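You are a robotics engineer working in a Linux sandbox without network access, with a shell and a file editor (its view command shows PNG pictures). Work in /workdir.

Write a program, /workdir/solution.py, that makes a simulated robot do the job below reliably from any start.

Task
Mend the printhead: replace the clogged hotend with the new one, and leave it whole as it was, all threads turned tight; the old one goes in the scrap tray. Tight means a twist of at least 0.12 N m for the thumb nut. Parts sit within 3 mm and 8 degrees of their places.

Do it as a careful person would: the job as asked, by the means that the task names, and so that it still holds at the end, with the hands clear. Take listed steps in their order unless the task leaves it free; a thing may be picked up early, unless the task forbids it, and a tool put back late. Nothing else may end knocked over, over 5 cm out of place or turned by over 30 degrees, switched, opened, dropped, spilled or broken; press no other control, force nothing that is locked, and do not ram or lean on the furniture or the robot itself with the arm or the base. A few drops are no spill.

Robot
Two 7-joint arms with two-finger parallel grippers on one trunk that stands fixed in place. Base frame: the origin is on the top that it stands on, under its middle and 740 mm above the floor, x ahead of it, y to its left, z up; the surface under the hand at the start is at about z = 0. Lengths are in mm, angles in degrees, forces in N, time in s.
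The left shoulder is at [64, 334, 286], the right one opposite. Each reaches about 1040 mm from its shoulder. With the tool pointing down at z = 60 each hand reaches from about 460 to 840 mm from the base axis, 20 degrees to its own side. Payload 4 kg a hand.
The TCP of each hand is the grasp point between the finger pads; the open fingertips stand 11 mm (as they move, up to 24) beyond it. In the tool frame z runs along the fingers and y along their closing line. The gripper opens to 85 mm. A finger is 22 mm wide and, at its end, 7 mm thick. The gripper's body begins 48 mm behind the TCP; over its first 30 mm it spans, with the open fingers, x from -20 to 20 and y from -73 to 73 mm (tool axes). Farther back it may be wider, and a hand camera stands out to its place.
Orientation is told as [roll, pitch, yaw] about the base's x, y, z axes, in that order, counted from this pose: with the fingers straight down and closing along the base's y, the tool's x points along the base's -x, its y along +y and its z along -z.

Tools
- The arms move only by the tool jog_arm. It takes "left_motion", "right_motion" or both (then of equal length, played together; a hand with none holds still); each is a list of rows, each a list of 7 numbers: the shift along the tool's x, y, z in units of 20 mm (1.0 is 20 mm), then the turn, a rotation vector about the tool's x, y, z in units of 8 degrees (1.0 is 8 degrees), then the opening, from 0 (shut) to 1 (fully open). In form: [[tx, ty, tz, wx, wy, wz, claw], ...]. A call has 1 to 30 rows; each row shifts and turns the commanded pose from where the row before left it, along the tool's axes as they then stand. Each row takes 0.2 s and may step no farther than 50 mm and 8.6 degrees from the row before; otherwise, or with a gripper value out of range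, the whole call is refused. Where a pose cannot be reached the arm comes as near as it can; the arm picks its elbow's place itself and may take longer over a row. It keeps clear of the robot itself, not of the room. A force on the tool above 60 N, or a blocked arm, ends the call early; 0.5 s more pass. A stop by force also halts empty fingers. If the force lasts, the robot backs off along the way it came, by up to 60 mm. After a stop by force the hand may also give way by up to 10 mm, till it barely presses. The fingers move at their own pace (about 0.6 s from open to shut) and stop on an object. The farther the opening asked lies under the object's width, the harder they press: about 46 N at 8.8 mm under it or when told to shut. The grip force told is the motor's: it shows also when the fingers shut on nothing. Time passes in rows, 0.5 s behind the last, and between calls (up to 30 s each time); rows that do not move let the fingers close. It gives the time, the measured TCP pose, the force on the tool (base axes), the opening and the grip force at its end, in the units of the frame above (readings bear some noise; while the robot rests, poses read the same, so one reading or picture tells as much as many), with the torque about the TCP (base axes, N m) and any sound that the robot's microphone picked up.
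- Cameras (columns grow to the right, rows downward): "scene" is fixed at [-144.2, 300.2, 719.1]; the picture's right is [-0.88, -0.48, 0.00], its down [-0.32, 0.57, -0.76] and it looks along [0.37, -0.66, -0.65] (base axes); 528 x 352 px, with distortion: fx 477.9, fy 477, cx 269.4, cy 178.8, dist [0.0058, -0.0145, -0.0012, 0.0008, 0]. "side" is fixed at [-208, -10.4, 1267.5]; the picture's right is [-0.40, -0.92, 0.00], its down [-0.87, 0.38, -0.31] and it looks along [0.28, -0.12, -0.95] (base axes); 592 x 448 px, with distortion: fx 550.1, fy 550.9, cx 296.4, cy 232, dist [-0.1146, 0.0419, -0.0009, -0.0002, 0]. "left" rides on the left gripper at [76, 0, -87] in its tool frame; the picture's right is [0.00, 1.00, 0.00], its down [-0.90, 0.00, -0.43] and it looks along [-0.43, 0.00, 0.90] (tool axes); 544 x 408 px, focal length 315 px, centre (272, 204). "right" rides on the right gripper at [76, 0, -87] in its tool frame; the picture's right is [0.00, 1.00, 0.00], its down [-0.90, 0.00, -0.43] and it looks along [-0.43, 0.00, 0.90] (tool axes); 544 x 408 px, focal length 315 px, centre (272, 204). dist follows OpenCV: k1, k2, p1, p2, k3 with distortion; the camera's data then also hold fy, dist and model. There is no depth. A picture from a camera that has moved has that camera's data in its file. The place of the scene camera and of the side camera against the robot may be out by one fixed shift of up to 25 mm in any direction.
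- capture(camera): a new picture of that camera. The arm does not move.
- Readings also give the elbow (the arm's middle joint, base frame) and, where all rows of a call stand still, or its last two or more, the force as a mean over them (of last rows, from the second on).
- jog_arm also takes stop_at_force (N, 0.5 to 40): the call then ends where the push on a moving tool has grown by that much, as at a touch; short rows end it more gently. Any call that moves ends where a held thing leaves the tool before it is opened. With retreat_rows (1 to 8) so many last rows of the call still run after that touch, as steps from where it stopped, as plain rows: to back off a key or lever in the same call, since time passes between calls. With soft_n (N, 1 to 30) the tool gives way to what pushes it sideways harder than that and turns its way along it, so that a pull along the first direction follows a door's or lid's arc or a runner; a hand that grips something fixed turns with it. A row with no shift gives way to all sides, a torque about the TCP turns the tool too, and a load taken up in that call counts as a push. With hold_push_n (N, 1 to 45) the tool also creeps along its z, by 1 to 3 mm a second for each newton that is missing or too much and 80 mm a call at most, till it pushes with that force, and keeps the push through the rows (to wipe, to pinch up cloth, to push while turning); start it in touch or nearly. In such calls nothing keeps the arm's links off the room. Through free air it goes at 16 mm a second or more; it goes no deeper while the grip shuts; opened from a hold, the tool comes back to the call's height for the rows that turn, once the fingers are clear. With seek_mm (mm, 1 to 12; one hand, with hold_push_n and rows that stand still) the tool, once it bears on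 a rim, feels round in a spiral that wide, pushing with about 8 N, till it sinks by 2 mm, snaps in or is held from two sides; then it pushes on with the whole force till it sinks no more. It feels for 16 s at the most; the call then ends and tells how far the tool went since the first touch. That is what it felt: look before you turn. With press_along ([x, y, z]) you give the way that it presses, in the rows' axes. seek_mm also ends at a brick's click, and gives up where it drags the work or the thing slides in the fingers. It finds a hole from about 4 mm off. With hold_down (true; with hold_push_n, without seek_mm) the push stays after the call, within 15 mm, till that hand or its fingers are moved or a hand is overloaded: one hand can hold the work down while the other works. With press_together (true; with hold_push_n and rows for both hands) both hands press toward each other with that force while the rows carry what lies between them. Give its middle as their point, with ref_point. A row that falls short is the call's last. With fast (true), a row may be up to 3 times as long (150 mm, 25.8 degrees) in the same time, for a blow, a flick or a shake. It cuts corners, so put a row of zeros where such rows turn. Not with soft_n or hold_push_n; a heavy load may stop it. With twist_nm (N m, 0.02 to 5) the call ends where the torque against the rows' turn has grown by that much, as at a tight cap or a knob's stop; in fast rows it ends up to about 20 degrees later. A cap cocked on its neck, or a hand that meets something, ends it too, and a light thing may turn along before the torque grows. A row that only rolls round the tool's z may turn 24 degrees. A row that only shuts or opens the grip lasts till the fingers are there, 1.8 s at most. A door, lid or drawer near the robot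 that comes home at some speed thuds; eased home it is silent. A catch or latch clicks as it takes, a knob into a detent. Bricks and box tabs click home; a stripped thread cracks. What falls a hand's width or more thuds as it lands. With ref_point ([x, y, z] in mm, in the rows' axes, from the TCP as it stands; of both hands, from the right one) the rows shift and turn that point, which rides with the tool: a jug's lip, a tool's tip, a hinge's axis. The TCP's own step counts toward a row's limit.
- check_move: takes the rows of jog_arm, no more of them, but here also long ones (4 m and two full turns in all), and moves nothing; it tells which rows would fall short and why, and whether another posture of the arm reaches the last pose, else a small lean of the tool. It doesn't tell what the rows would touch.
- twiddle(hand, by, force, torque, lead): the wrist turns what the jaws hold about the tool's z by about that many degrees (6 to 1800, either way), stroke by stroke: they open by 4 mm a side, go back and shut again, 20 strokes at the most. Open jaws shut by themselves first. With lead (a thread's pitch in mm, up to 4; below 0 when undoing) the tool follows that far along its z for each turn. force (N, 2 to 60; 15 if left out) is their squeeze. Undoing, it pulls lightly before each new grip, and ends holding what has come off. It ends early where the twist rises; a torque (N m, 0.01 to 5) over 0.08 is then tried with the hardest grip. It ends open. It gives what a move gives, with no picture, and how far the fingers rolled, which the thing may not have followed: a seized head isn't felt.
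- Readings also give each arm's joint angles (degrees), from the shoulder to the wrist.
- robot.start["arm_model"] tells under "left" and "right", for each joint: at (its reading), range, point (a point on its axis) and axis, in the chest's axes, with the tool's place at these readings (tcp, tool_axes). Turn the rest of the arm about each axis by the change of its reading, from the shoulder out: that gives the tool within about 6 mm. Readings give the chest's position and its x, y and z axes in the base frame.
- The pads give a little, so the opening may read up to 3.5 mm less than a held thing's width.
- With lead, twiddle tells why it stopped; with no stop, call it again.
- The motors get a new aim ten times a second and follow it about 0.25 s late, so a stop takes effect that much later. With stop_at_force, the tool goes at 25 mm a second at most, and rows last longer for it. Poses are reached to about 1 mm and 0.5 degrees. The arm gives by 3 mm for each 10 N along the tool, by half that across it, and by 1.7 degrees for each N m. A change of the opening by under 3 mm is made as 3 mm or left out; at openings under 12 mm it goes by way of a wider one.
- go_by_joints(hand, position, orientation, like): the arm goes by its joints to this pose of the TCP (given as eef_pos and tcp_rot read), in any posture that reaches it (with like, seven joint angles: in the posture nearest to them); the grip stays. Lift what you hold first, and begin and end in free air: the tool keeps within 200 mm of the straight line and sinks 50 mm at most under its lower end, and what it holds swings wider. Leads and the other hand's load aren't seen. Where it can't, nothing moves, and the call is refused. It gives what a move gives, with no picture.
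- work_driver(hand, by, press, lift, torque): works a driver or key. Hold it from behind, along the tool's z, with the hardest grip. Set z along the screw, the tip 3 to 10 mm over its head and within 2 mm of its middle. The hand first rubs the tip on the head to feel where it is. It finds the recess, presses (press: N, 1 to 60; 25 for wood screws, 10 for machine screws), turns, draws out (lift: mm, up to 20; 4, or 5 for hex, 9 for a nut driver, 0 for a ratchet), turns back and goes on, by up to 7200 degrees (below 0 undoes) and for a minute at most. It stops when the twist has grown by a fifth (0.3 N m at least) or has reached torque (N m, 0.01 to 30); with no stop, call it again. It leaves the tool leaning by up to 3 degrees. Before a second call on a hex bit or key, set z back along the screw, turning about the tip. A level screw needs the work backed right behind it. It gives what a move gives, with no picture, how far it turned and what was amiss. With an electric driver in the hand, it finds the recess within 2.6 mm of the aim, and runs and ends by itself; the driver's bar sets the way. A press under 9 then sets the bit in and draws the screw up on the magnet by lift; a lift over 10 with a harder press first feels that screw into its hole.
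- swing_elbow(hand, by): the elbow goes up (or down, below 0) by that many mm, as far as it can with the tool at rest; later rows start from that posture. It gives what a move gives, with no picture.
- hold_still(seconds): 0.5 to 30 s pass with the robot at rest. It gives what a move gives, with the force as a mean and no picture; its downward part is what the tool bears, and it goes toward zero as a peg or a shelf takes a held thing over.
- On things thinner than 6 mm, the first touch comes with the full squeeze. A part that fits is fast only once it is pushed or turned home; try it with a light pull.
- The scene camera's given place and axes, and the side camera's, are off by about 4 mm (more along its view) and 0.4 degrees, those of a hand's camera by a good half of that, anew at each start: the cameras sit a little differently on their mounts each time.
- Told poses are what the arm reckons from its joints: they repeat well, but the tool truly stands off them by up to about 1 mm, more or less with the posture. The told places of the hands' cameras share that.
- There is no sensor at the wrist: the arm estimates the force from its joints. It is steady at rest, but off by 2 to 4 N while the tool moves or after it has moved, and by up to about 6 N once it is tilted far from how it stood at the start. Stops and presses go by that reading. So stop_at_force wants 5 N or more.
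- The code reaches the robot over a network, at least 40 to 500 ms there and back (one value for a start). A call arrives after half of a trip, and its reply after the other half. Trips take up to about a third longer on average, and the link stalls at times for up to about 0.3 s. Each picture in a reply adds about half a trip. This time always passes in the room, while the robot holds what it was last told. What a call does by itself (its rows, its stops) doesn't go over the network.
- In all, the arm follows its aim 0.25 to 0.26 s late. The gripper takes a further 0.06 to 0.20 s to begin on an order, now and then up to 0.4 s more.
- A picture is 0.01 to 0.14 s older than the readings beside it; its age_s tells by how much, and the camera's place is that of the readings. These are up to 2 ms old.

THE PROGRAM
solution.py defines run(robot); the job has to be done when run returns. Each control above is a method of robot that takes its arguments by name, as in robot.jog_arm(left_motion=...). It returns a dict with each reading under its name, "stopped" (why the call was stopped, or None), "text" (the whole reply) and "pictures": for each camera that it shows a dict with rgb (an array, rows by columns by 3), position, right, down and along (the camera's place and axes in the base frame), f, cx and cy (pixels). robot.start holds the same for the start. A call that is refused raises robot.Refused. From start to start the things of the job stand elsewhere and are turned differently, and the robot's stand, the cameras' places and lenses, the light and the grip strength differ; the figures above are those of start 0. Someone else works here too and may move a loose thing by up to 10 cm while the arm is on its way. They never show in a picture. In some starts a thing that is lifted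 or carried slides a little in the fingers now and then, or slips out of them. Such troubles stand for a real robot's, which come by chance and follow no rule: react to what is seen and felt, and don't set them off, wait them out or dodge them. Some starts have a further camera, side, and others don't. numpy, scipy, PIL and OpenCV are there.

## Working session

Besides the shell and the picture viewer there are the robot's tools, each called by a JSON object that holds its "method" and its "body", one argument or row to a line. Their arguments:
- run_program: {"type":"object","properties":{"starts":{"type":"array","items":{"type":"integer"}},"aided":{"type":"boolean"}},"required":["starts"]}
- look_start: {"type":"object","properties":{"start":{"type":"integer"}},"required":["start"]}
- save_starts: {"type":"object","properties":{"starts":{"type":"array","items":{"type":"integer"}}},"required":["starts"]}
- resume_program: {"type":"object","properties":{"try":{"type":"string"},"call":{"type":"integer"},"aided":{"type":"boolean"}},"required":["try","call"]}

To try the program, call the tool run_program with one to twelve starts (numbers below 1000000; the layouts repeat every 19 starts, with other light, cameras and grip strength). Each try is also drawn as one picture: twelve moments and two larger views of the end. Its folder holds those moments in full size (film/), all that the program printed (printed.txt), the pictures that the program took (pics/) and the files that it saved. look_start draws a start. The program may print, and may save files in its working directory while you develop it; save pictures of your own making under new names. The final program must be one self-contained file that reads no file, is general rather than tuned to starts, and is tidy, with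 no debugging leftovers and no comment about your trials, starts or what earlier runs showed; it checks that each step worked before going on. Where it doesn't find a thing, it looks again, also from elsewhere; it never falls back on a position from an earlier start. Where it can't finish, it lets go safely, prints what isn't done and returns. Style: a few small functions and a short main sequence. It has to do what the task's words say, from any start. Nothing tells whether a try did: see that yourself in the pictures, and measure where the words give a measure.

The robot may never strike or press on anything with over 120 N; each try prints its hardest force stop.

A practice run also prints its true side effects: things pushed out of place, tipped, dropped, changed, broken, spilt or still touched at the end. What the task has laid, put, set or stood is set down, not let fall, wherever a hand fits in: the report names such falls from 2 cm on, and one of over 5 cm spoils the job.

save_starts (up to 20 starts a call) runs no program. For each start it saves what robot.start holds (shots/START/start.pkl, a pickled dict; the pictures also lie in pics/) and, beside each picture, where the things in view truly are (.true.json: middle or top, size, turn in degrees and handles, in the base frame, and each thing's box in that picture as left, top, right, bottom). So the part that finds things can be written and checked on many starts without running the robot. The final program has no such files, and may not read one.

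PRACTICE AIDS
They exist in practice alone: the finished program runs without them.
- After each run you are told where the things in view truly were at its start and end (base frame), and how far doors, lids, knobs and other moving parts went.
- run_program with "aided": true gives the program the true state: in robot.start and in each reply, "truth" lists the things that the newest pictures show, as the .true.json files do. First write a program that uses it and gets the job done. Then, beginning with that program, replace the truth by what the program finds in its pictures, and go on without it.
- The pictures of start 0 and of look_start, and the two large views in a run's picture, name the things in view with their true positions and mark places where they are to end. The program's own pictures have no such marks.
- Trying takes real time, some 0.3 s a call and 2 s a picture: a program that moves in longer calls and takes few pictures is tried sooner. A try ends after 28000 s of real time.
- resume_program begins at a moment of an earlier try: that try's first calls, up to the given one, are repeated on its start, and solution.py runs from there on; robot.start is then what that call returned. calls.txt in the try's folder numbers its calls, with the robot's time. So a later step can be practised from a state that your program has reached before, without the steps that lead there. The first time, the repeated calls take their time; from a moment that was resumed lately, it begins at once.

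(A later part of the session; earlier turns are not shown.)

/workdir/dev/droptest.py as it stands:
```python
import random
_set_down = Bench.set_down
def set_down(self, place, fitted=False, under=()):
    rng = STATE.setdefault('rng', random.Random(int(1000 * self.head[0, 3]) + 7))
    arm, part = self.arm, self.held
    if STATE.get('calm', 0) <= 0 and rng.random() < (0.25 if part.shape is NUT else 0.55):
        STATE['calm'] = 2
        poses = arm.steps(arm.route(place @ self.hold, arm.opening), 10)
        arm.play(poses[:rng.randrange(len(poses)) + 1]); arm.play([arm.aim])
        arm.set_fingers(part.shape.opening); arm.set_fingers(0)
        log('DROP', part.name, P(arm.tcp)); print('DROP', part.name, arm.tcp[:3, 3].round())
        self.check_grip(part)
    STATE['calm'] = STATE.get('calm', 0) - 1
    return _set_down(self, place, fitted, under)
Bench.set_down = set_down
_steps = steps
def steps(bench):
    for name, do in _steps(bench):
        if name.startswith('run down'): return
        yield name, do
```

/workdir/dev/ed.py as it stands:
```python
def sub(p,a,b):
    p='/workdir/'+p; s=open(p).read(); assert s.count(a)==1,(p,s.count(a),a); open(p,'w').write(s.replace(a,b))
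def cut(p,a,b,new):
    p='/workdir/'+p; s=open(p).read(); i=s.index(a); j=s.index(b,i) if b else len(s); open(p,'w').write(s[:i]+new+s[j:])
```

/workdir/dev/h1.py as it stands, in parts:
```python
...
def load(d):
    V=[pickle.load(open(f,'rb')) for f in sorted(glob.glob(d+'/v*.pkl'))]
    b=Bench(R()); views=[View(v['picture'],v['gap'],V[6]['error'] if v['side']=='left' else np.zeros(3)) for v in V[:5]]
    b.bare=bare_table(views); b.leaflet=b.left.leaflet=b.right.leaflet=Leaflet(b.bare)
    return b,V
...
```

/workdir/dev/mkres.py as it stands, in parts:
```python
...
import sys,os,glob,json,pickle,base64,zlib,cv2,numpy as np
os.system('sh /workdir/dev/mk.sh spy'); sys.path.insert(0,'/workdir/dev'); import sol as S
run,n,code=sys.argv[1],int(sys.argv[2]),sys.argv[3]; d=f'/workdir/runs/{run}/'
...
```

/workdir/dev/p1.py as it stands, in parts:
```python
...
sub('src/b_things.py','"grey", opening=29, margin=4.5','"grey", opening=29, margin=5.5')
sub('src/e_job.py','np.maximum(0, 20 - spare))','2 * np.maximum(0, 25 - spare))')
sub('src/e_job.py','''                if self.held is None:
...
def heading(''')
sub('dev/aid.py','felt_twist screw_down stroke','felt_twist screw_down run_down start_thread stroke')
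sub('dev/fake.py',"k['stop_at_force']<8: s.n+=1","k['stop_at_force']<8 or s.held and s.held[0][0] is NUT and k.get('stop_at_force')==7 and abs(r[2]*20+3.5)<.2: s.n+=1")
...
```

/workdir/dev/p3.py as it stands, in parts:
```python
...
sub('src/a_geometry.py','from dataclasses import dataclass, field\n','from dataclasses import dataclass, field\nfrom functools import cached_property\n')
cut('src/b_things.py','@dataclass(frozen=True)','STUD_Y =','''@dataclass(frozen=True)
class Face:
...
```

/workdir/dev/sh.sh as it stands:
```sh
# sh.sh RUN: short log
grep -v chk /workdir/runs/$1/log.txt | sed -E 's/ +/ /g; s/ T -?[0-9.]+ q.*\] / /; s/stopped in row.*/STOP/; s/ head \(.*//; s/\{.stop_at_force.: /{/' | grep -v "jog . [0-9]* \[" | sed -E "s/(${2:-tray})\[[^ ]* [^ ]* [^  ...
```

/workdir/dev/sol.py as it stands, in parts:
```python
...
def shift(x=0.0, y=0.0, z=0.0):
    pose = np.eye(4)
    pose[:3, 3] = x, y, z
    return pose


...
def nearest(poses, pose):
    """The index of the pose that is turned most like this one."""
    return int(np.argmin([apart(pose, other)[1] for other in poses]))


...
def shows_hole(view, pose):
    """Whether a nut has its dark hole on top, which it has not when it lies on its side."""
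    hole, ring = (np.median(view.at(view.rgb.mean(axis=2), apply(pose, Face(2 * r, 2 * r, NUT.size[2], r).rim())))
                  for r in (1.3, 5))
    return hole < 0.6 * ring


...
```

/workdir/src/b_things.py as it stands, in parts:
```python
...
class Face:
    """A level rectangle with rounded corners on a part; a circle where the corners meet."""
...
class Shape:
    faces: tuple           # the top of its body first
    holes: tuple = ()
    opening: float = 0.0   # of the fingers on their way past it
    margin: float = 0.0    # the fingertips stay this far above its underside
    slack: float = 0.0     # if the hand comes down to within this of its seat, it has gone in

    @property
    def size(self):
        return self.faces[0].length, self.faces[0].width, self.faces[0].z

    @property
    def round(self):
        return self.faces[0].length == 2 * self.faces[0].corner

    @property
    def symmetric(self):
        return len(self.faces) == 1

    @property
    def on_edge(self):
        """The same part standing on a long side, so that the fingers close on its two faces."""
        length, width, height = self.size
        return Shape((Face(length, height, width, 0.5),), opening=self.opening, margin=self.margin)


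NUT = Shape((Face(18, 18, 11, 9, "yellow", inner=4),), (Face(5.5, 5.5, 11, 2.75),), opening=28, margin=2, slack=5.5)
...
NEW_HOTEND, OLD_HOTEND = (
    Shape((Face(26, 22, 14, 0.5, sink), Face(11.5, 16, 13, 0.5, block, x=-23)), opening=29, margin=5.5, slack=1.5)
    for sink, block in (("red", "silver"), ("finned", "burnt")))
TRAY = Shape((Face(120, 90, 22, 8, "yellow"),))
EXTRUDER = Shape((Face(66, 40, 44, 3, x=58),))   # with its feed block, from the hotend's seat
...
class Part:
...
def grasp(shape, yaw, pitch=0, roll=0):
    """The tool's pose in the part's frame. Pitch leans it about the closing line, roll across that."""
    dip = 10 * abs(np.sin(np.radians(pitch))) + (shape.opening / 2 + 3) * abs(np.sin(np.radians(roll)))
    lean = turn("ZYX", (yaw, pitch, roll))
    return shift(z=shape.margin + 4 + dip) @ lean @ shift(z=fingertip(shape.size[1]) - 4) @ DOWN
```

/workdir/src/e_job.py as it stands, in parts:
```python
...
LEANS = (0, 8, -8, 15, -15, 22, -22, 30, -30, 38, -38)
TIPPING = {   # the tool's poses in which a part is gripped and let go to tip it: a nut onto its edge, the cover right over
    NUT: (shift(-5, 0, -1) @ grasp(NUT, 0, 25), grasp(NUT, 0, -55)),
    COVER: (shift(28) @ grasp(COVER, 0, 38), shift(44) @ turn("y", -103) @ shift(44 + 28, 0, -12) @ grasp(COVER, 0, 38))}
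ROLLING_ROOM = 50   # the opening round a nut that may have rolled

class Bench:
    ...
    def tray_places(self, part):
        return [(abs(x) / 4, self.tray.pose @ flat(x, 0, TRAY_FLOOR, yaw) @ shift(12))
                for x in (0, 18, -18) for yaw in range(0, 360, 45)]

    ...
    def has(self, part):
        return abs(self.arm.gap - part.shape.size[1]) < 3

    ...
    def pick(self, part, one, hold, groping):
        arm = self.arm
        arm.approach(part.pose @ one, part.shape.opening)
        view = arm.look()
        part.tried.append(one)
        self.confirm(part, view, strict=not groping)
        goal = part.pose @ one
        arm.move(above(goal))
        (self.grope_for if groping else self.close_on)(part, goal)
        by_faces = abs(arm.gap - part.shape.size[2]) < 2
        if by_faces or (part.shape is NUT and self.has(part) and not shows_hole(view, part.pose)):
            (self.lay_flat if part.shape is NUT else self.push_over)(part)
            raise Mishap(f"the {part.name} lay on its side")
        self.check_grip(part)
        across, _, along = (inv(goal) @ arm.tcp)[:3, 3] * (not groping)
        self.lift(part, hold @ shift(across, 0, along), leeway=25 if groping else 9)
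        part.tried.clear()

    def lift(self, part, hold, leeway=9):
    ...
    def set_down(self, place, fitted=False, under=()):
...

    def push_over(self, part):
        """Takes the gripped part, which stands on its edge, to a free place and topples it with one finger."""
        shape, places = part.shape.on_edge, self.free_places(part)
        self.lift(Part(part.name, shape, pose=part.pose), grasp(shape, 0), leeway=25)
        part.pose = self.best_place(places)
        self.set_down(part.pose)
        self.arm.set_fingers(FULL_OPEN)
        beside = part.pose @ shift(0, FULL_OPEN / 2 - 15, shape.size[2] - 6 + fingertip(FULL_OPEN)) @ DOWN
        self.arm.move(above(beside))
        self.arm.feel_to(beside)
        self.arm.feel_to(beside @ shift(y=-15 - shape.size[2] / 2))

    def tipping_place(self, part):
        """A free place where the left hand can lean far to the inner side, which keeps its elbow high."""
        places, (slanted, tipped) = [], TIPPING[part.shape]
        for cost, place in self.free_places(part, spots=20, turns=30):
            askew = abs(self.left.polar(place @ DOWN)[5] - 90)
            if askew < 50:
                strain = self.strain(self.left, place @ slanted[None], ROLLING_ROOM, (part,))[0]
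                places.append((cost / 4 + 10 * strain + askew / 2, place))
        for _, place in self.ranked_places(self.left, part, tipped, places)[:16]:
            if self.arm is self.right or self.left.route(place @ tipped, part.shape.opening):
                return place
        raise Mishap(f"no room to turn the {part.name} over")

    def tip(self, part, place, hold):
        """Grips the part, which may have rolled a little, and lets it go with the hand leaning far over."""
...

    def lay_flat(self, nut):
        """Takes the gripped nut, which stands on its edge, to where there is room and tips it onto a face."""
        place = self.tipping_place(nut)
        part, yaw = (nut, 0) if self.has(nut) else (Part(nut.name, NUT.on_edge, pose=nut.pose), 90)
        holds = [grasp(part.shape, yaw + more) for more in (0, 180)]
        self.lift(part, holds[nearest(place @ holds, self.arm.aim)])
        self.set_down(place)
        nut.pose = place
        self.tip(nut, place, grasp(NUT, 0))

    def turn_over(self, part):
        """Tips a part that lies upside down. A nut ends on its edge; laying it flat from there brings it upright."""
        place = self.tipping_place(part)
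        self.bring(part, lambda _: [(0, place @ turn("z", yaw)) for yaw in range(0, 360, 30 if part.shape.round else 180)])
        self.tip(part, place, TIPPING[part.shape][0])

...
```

```bash
cd /workdir; sh dev/sh.sh 029_start120 'nut|cover|clamp|clo|tray' | head -50
```

```text
 682.4 spot new hotend 0.0 (250.1 -30.6 95.7 y52.8 t0) 0
 687.9 pic 1 new[293, 35, 11]/82/90 
 693.4 pic 2 new[293, 35, 11]/82/90 
 693.4 spot new hotend 0.73 (289.7 24.7 0.0 y-115.4 t0) 2 err [-10.2 10.6 0. ] 72.6
 693.4 > bring new hotend seat_places {'fitted': True}
 693.4 > pick new hotend (0.0 0.0 29.4 y0.0 t0) (0.0 0.0 29.4 y0.0 t0) 
 698.7 pic 3 new[293, 35, 11]/82/90 
 698.7 confirm FAILED new hotend (289.7 24.7 0.0 y-115.4 t0) seen (285.5 31.2 0.0 y-121.0 t0) like 0.76
 698.7 < pick !! the new hotend is not where it should be | new[293, 35, 11]/82/90 
 700.2 spot new hotend 0.0 (289.7 24.7 0.0 y-115.4 t0) 0
 707.0 pic 4 new[293, 35, 11]/82/90 
 712.5 pic 5 new[293, 35, 11]/82/90 
 712.5 spot new hotend 0.74 (289.0 23.5 0.0 y-114.2 t0) 2 err [-9.6 12. 0. ] 73.8
 712.5 > pick new hotend (5.2 0.0 31.3 y0.0 t15) (5.2 0.0 31.3 y0.0 t15) 
 718.0 pic 6 new[293, 35, 11]/82/90 
 718.0 confirm new hotend (286.2 32.6 0.0 y-120.1 t0) moved 9.5 like 0.72 err [-5.6 3.3 0. ] 67.9
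 719.4 > grope_for new hotend (283.6 28.1 31.3 y-120.1 t15) 
 723.9 jog l 19 {8} [283.4, 28.5, 32.7] [0.3, -15.1, 59.9] g 28.7 0.1 F [0.4, 0.5, 0.9] 
 725.9 jog l 6 {7} [283.8, 28.4, 25.8] [0.3, -15.1, 59.9] g 28.7 0.2 F [0.5, 1.1, 2.2] STOP
 727.9 > push_over new hotend 
 732.6 jog l 20 {9} [284.0, 29.7, 125.6] [0.3, -15.1, 60.0] g 13.9 39.0 F [1.0, 0.2, -0.7] 
 733.5 jog l 1 {8} [283.9, 29.4, 125.8] [0.3, -15.1, 60.0] g 13.9 38.8 F [1.1, 0.2, -0.8] 
 742.1 jog l 18 {8} [128.5, 9.3, 36.8] [-0.3, -0.1, 59.9] g 13.9 38.6 F [-0.2, -0.2, 1.1] 
 743.9 jog l 6 {7} [127.7, 8.7, 31.6] [-0.3, -0.2, 59.9] g 13.9 38.6 F [-0.2, -0.2, 1.5] STOP
 753.1 jog l 18 {8} [152.4, -5.2, 38.4] [0.1, 0.2, 60.0] g 85.2 0.0 F [0.6, 0.0, 0.4] 
 755.0 jog l 6 {7} [152.8, -5.4, 26.2] [0.0, 0.2, 59.9] g 85.2 0.1 F [-0.1, -0.4, 0.6] 
 756.9 jog l 6 {8} [175.1, -18.6, 26.9] [0.1, 0.3, 60.0] g 85.2 0.0 F [-0.3, 0.8, 1.0] 
 757.8 jog l 1 {7} [175.1, -18.5, 27.0] [0.0, 0.3, 60.0] g 85.2 0.1 F [-0.3, 0.8, 1.0] 
 757.8 < pick !! the new hotend lay on its side | new[146, 2, 11]/81/90 
 759.1 spot new hotend 0.0 (128.0 8.0 0.0 y-120.1 t0) 0
 766.6 pic 7 new[146, 2, 11]/81/90 
 772.1 pic 8 new[146, 2, 11]/81/90 
 772.1 spot new hotend 0.69 (141.9 -10.3 0.0 y-118.4 t0) 2 err [-9.9 12.7 0. ] 70.6
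 779.0 pic 9 new[146, 2, 11]/81/90 
 782.8 pic 10 new[146, 2, 11]/81/90 
 787.8 pic 11 new[146, 2, 11]/81/90 
 787.8 spot new hotend 0.48 (141.9 -9.9 0.0 y60.5 t0) 5 err [-9.8 12.4 0. ] 69.5
 794.2 pic 12 new[146, 2, 11]/81/90 
 799.7 pic 13 new[146, 2, 11]/81/90 
 799.7 spot new hotend 0.38 (142.9 -7.5 0.0 y59.4 t0) 2 err [-10.4 9.9 0. ] 68.4
 799.7 spot new hotend 0.0 (142.9 -7.5 0.0 y59.4 t0) 7 err [-10.4 9.9 0. ] 68.4
 799.7 spot new hotend 0.0 (142.9 -7.5 0.0 y59.4 t0) 7 err [-10.4 9.9 0. ] 68.4
 811.4 go_ r 0 {'hand': 'right'} [59.7, -579.3, 329.4] [-0.1, 0.2, 90.1] g 85.2 0.0 F [-2.4, -2.5, 2.6] 
 817.2 pic 14 new[146, 2, 11]/81/90 
 822.3 pic 15 new[146, 2, 11]/81/90 
 822.3 spot new hotend 0.0 (142.9 -7.5 0.0 y59.4 t0) 9 err [-10.4 9.9 0. ] 68.4
 822.3 spot new hotend 0.0 (142.9 -7.5 0.0 y59.4 t0) 9 err [-10.4 9.9 0. ] 68.4
 822.3 spot new hotend 0.0 (142.9 -7.5 0.0 y59.4 t0) 9 err [-10.4 9.9 0. ] 68.4
 830.5 go_ r 0 {'hand': 'right'} [-77.3, -650.6, 266.6] [-2.1, 3.4, 10.0] g 85.2 0.1 F [-1.0, -1.0, 2.1] 
 830.5 > pick new hotend (0.0 0.0 29.4 y0.0 t0) (0.0 0.0 29.4 y0.0 t0) 
```

```bash
cd /workdir; python - <<'EOF'
import pickle,glob
last=None
for f in sorted(glob.glob('/workdir/runs/029_start120/v*.pkl')):
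    x=pickle.load(open(f,'rb'))
    t=[(t['centre'],t['yaw']) for t in x['picture']['truth'] if t['name']=='leaflet']
    if t and t!=last: print(f[-7:-4],t, 'previous seen', prev if last else None); last=t
    if t: prev=f[-7:-4]
x=pickle.load(open('/workdir/runs/029_start120/v001.pkl','rb')); print([t for t in x['picture']['truth'] if 'new' in t['name']])
x=pickle.load(open('/workdir/runs/028_start152/v022.pkl','rb')); print([t for t in x['picture']['truth'] if 'new' in t['name']])
EOF
```

```text
001 [([450.0, -194.0, 133.0], -85.0)] previous seen None
020 [([465.0, -199.0, 133.0], -88.0)] previous seen 019
043 [([467.0, -199.0, 133.0], -89.0)] previous seen 042
[{'name': 'new hotend', 'centre': [293.0, 35.0, 11.0], 'size': [22.0, 50.0, 14.0], 'yaw': 82.0, 'tilt': 90, 'foot_top_z': [0.0, 22.0]}]
[{'name': 'new hotend', 'centre': [70.0, -163.0, 7.0], 'size': [22.0, 50.0, 14.0], 'yaw': -57.0, 'tilt': 0, 'foot_top_z': [0.0, 14.0]}]
```

```bash
cd /workdir && for p in '19 20' '42 43'; do set -- $p; grep -v chk runs/029_start120/log.txt | sed -n "/ pic $1 /,/ pic $2 /p" | sed -E 's/ +/ /g; s/(new|cover|clamp|nut|clo|tray)\[[^ ]* [^ ]* [^ ]*//g; s/ +/ /g; s/stopped in row.*/STOP/; s/\{.stop_at_force.: /{/; s/ T -?[0-9.]+ q/ q/' | grep -v 'jog l 1 ' | cut -c1-150; echo; done
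```

```text
 857.9 pic 19 
 857.9 confirm new hotend (138.3 -3.1 0.0 y-122.6 t0) moved 7.5 like 0.72 err [-5.2 6.2 0. ] 66.4
 859.3 > grope_for new hotend (141.1 1.3 31.3 y-122.6 t15) 
 863.8 jog l 19 {8} [139.7, 0.8, 32.4] [0.0, 14.9, 57.5] g 28.7 0.1 F [-1.0, 0.9, 1.2] q [43, 36, -27, 135, 49, 4, 7] 
 865.8 jog l 6 {7} [140.7, 0.4, 25.8] [0.0, 14.9, 57.5] g 28.7 0.0 F [-1.2, 1.4, 2.1] q [46, 37, -24, 135, 50, 3, 7] STOP
 868.0 > push_over new hotend 
 872.7 jog l 20 {9} [140.7, 1.9, 124.9] [-0.1, 14.9, 57.5] g 13.9 38.8 F [-0.1, -0.6, 0.4] q [19, 29, -60, 129, 32, 28, 20] 
 874.5 > set_down (284.0 16.0 0.0 y-122.6 t0) 
 877.1 jog l 5 [284.1, 17.0, 124.3] [0.2, -0.1, 57.2] g 13.9 38.6 F [-0.3, 0.1, 1.0] q [17, 36, -54, 112, 37, 51, 31] 
 882.3 jog l 18 {8} [283.8, 16.8, 36.6] [0.1, -0.1, 57.1] g 13.9 39.0 F [-0.8, -0.2, 1.0] q [25, 44, -42, 116, 49, 38, 21] 
 884.0 jog l 6 {7} [283.6, 16.8, 32.2] [0.1, -0.1, 57.2] g 13.9 38.3 F [-0.8, 0.1, 2.0] q [25, 45, -41, 116, 50, 38, 21] STOP
 886.4 jog l 3 [284.4, 17.2, 125.3] [0.0, 0.0, 57.2] g 28.7 0.0 F [-0.9, 0.5, 0.5] q [17, 35, -53, 112, 37, 50, 32] 
 893.9 jog l 18 {8} [307.9, 0.2, 39.8] [-0.4, 0.1, 57.4] g 85.7 1.1 F [-1.2, -0.3, 3.8] q [24, 46, -43, 112, 48, 41, 25] 
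 895.8 jog l 6 {7} [307.9, 1.6, 27.1] [-0.3, 0.0, 57.4] g 86.0 0.3 F [-1.2, 0.6, 2.9] q [25, 47, -41, 112, 49, 39, 24] 
 897.7 jog l 6 {8} [329.8, -12.7, 27.2] [-0.3, 0.1, 57.5] g 86.0 0.4 F [-2.2, 1.4, 2.9] q [24, 49, -42, 107, 48, 42, 27] 
 898.5 < pick !! the new hotend lay on its side | 
 898.5 > recover new hotend 
 898.5 > back_off 
 899.9 jog l 3 [329.2, -12.4, 125.1] [-0.3, 0.1, 57.5] g 85.2 0.1 F [-0.1, 1.3, 0.3] q [19, 40, -51, 103, 37, 55, 36] 
 899.9 > search new hotend 
 899.9 spot new hotend 0.0 (284.0 16.0 0.0 y-122.6 t0) 0 head (170.0 -99.8 0.0 y-0.1 t0)
 904.7 jog l 17 [294.4, 16.2, 189.3] [0.3, 0.0, -179.8] g 60.4 0.0 F [0.5, 0.4, 0.7] q [33, 21, -26, 106, 11, 54, -64] 
 906.5 pic 20 

1120.0 pic 42 
1120.0 confirm new hotend (135.1 -0.6 0.0 y-125.7 t0) moved 7.6 like 0.69 err [-5.2 6.1 0. ] 66.3
1121.3 > grope_for new hotend (138.1 3.6 31.3 y-125.7 t15) 
1125.8 jog l 19 {8} [137.2, 2.5, 32.7] [-0.1, 14.9, 54.2] g 28.7 0.0 F [-1.2, -0.3, 1.9] q [44, 36, -27, 135, 38, 5, 21] 
1127.8 jog l 6 {7} [137.5, 2.4, 25.8] [-0.1, 14.9, 54.2] g 28.7 0.0 F [-1.5, -0.4, 3.1] q [45, 37, -25, 135, 39, 3, 21] STOP
1130.2 > push_over new hotend 
1134.9 jog l 20 {9} [138.4, 4.0, 125.3] [-0.2, 15.0, 54.2] g 13.9 39.4 F [-0.9, 0.4, 0.5] q [21, 27, -56, 129, 25, 26, 31] 
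1136.7 > set_down (284.0 16.0 0.0 y-125.7 t0) 
1139.0 jog l 5 [285.2, 17.9, 124.3] [0.1, 0.2, 54.5] g 13.9 38.6 F [-1.2, 0.1, 0.4] q [20, 33, -47, 112, 32, 48, 39] 
1145.1 jog l 18 {8} [283.6, 15.8, 36.9] [-0.2, -0.2, 53.9] g 13.9 38.7 F [-0.2, 0.3, 2.3] q [29, 42, -36, 116, 43, 35, 29] 
1147.0 jog l 6 {7} [284.1, 15.5, 31.9] [-0.2, -0.2, 53.9] g 13.9 38.8 F [0.0, 0.4, 2.3] q [30, 42, -35, 117, 44, 34, 29] STOP
1149.5 jog l 3 [283.5, 15.4, 124.7] [-0.3, -0.2, 53.9] g 28.7 0.0 F [0.1, 0.6, 1.0] q [22, 33, -46, 112, 32, 48, 39] 
1156.4 jog l 18 {8} [306.1, 0.4, 38.0] [0.4, 0.2, 54.4] g 85.2 0.0 F [0.7, 1.1, 1.6] q [28, 44, -36, 111, 41, 38, 34] 
1158.3 jog l 6 {7} [305.7, 0.3, 26.4] [0.4, 0.2, 54.4] g 85.2 0.1 F [0.6, 0.1, 1.9] q [29, 45, -35, 111, 42, 37, 33] 
1160.2 jog l 6 {8} [326.9, -14.4, 26.5] [0.4, 0.2, 54.4] g 85.2 0.1 F [-1.2, 1.2, 1.2] q [28, 47, -36, 107, 41, 40, 36] 
1161.1 < pick !! the new hotend lay on its side | 
1161.1 > recover new hotend 
1161.1 > back_off 
1162.4 jog l 3 [327.3, -14.7, 124.0] [0.2, 0.2, 54.4] g 85.2 0.1 F [0.1, -0.2, 0.6] q [22, 38, -44, 102, 32, 53, 44] 
1162.4 > search new hotend 
1162.4 spot new hotend 0.0 (284.0 16.0 0.0 y-125.7 t0) 0 head (170.0 -99.8 0.0 y-0.1 t0)
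1167.4 jog l 18 [294.0, 16.1, 188.8] [0.2, -0.2, -179.4] g 60.0 0.0 F [0.7, -0.1, 0.7] q [39, 20, -18, 106, 7, 54, -61] 
1170.1 pic 43 
```

```bash
cd /workdir && cat > /tmp/e3.py <<'EOF'
import sys; sys.path.insert(0,'/workdir/dev')
from ed import sub, cut
J='src/e_job.py'
cut(J, "    def push_over(self, part):", "    def tipping_place(", "")
cut(J, "    def lay_flat(self, nut):", "    def turn_over(", '''    def lay_flat(self, part):
        """Takes the gripped nut or hotend, which stands on its edge, to where there is room and tips it onto a face."""
        by_ends = part if part.shape is NUT else Part(part.name, HOTEND_BY_ENDS, pose=part.pose)
        gripped, yaw = (part, 0) if self.has(part) else (Part(part.name, part.shape.on_edge, pose=part.pose), 90)
        off_middle = (inv(self.arm.tcp) @ part.pose @ shift(part.shape.middle))[0, 3]
        holds = [grasp(gripped.shape, yaw + more) @ shift(-off_middle) for more in (0, 180)]
        place = self.tipping_place(by_ends)
        self.lift(gripped, holds[nearest(place @ holds, self.arm.aim)], leeway=15)
        self.set_down(place)
        part.pose = place
        self.tip(by_ends, place, grasp(by_ends.shape, 0))

''')
sub(J, '''        by_faces = abs(arm.gap - part.shape.size[2]) < 2
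        if by_faces or (part.shape is NUT and self.has(part) and not shows_hole(view, part.pose)):
            (self.lay_flat if part.shape is NUT else self.push_over)(part)
''', '''        by_faces = abs(arm.gap - part.shape.size[2]) < 2 and part not in (self.cover, self.clamp)
        if by_faces or (part.shape is NUT and self.has(part) and not shows_hole(view, part.pose)):
            self.lay_flat(part)
''')
sub(J, "    NUT: (shift(-5, 0, -1) @ grasp(NUT, 0, 25), grasp(NUT, 0, -55)),\n", "    NUT: (shift(-5, 0, -1) @ grasp(NUT, 0, 25), grasp(NUT, 0, -55)),\n    HOTEND_BY_ENDS: (grasp(HOTEND_BY_ENDS, 0), grasp(HOTEND_BY_ENDS, 0, -55)),\n")
sub(J, "TIPPING = {   # the tool's poses in which a part is gripped and let go to tip it: a nut onto its edge, the cover right over", "TIPPING = {   # the tool's poses in which a part is gripped and let go to tip it over")
sub(J, "TRAY_FLOOR, yaw) @ shift(12))", "TRAY_FLOOR, yaw) @ shift(-part.shape.middle))")
B='src/b_things.py'
sub(B, "    slack: float = 0.0     # if the hand comes down to within this of its seat, it has gone in\n", "    slack: float = 0.0     # if the hand comes down to within this of its seat, it has gone in\n    middle: float = 0.0    # of its whole length, from the middle of its body\n")
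sub(B, "    Shape((Face(26, 22, 14, 0.5, sink), Face(11.5, 16, 13, 0.5, block, x=-23)), opening=29, margin=5.5, slack=1.5)\n", "    Shape((Face(26, 22, 14, 0.5, sink), Face(11.5, 16, 13, 0.5, block, x=-23)),\n          opening=29, margin=5.5, slack=1.5, middle=-12)\n")
sub(B, "TRAY = Shape(", "HOTEND_BY_ENDS = Shape((Face(14, 50, 22, 0.5),), opening=72, margin=2)   # one that stands on its edge\nTRAY = Shape(")
sub('dev/aid.py', " push_over", "")
EOF
python /tmp/e3.py && python dev/mkres.py 022_start120 28 "n = b.new; b.recover(n); b.bring(n, b.seat_places, fitted=True)"
```

```text
resume 022_start120 at call 452
```

{"method": "resume_program", "body": {
  "try": "022_start120",
  "call": 452,
  "aided": true
}}

```text
start 120: the program ran to its end; ended at 879 s after 149 calls; force stops 0; side effects: none; picture: runs/030_start120/film.png
truly, at the start (base frame, mm): new hotend middle [105.0, -215.0, 7.0], turned -136.0 degrees; fan cover middle [170.0, -100.0, 61.0], turned -90.0 degrees; thumb nut middle [170.0, -66.0, 72.0], turned -90.0 degrees; thumb nut middle [170.0, -134.0, 72.0], turned -90.0 degrees; clogged hotend middle [158.0, -100.0, 43.0], turned -90.0 degrees; scrap top [219.0, -249.0, 4.0], turned -115.0 degrees; leaflet middle [450.0, -194.0, 133.0], turned -85.0 degrees; tape measure middle [520.0, 200.0, 33.0], turned 82.0 degrees; scrap tray middle [219.0, -249.0, 11.0], turned -115.0 degrees; parts rest middle [263.0, 103.0, 6.0], turned -107.0 degrees
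truly, at the end (base frame, mm): new hotend middle [159.0, -100.0, 43.0], turned 90.0 degrees; hotend clamp middle [116.0, 86.0, 3.0], turned -90.0 degrees; fan cover middle [36.0, -142.0, 6.0], turned -90.0 degrees; thumb nut middle [172.0, 21.0, 6.0], turned 82.0 degrees; thumb nut middle [228.0, 24.0, 6.0], turned 112.0 degrees; clogged hotend middle [218.0, -249.0, 11.0], turned 65.0 degrees; scrap top [219.0, -249.0, 4.0], turned -115.0 degrees; scrap tray middle [219.0, -249.0, 11.0], turned -115.0 degrees; parts rest middle [263.0, 104.0, 6.0], turned -107.0 degrees; leaflet middle [450.0, -194.0, 133.0], turned -85.0 degrees
trying again: the new hotend is not where it should be
trying again: the new hotend lay on its side
```

```bash
cd /workdir; sh dev/sh.sh 030_start120 'nut|cover|clamp|clo|tray' | sed -n '14,50p'
```

```text
 712.3 > pick new hotend (5.2 0.0 31.3 y0.0 t15) (5.2 0.0 31.3 y0.0 t15) 
 717.6 pic 6 new[293, 35, 11]/82/90 
 717.6 confirm new hotend (286.3 32.6 0.0 y-119.8 t0) moved 9.5 like 0.72 err [-5.7 3.3 0. ] 68.2
 719.0 > grope_for new hotend (283.7 28.1 31.3 y-119.8 t15) 
 723.5 jog l 19 {8} [283.2, 28.9, 32.6] [0.3, -14.9, 60.1] g 28.7 0.0 F [0.6, 0.4, 0.4] 
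 725.4 jog l 6 {7} [283.7, 28.2, 25.9] [0.2, -14.9, 60.1] g 28.7 0.2 F [0.6, 0.9, 1.7] STOP
 727.6 > lay_flat new hotend 
 732.6 jog l 20 {9} [283.1, 28.4, 124.8] [0.2, -14.8, 60.1] g 13.9 38.3 F [1.3, 0.2, -0.9] 
 733.5 jog l 1 {8} [283.0, 28.4, 124.4] [0.3, -14.9, 60.1] g 13.9 38.4 F [1.2, 0.2, -1.0] 
 743.2 jog l 18 {8} [327.3, 167.9, 35.8] [0.1, -0.1, -29.4] g 13.9 38.5 F [0.6, -0.7, 0.1] 
 745.0 jog l 6 {7} [327.8, 167.8, 31.1] [0.2, -0.2, -29.4] g 13.9 39.0 F [0.1, 0.1, 1.3] STOP
 747.4 > tip new hotend (336.0 164.0 0.0 y60.2 t0) (0.0 0.0 22.9 y0.0 t0) 
 761.6 jog l 19 {8} [335.3, 164.0, 35.4] [0.0, -0.3, -120.2] g 71.6 0.1 F [-0.2, -0.2, -0.3] 
 763.5 jog l 6 {7} [336.1, 164.2, 23.3] [0.0, -0.3, -120.2] g 71.6 0.0 F [0.4, -0.6, 0.8] 
 770.2 jog l 21 {9} [336.2, 164.0, 126.4] [0.0, -0.3, -120.2] g 50.0 38.7 F [0.6, -0.6, 0.4] 
 771.1 jog l 1 {8} [336.1, 164.1, 126.0] [0.0, -0.3, -120.2] g 50.0 38.9 F [0.6, -0.6, 0.4] 
 780.9 jog l 19 {8} [328.7, 151.7, 31.6] [0.4, 54.7, -119.6] g 50.0 38.5 F [4.1, 0.1, 0.0] 
 782.9 jog l 6 {7} [329.3, 151.8, 21.2] [0.2, 54.9, -119.6] g 50.0 39.1 F [3.4, -0.3, 1.2] 
 785.6 < pick !! the new hotend lay on its side | new[332, 157, 7]/-119/180 
 786.7 spot new hotend 0.0 (336.0 164.0 0.0 y60.2 t0) 0
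 792.5 pic 7 new[332, 157, 7]/-119/180 
 798.0 pic 8 new[332, 157, 7]/-119/180 
 798.0 spot new hotend 0.98 (321.9 162.6 0.0 y151.8 t0) 2 err [-23.6 0. 0. ] 0.8
 798.0 > pick new hotend (-2.8 0.0 30.6 y180.0 t8) (-2.8 0.0 30.6 y180.0 t8) 
 804.4 pic 9 new[332, 157, 7]/-119/180 
 804.4 confirm new hotend (321.7 162.7 0.0 y151.0 t0) moved 0.2 like 1.00 err [-23.8 -0. 0. ] 0.0
 805.8 > grope_for new hotend (324.1 161.3 30.6 y-29.0 t8) 
 810.3 jog l 19 {8} [324.1, 160.5, 33.7] [0.1, -7.9, 150.9] g 28.7 0.0 F [-1.0, -0.7, 0.7] 
 812.4 jog l 6 {7} [323.6, 160.6, 25.1] [0.1, -7.9, 150.9] g 28.7 0.1 F [-0.9, -0.7, 1.6] STOP
 819.1 jog l 20 {9} [323.4, 161.2, 123.6] [0.1, -7.9, 150.9] g 21.9 38.7 F [-0.2, -0.6, -0.1] 
 820.0 jog l 1 {8} [323.4, 161.2, 123.4] [0.1, -7.9, 150.9] g 21.9 38.7 F [-0.2, -0.6, -0.1] 
 829.5 jog l 18 {8} [287.5, 14.7, 38.1] [0.1, -7.9, 150.9] g 21.9 39.0 F [-0.3, -0.7, 0.6] 
 831.4 jog l 6 {7} [287.5, 14.4, 26.8] [0.1, -7.9, 150.9] g 21.9 39.0 F [-1.1, -0.5, 4.8] 
 835.5 pic 10 new[295, 10, 7]/-119/180 
 835.5 confirm new hotend (284.7 15.8 0.0 y150.5 t0) moved 0.8 like 1.00 err [-23.8 0.1 0. ] -0.5
 835.5 > pick new hotend (0.0 0.0 29.4 y180.0 t0) (0.0 0.0 29.4 y180.0 t0) 
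 839.2 pic 11 new[295, 10, 7]/-119/180 
```

```bash
cd /workdir && python - <<'EOF'
import sys; sys.path.insert(0,'/workdir/dev')
from ed import sub
sub('src/e_job.py',"""        self.set_down(place)
        part.pose = place
        self.tip(by_ends""","""        self.set_down(place)
        part.pose, part.tried = place, []
        self.tip(by_ends""")
sub('dev/droptest.py',"if STATE.get('calm', 0) <= 0 and rng","if part in self.parts and abs(self.hold[2, 2]) > 0.75 and STATE.get('calm', 0) <= 0 and rng")
EOF
sh dev/mk.sh spy && cat dev/droptest.py >> solution.py && cp -r src /tmp/src_031
```

```text
(no output)
```

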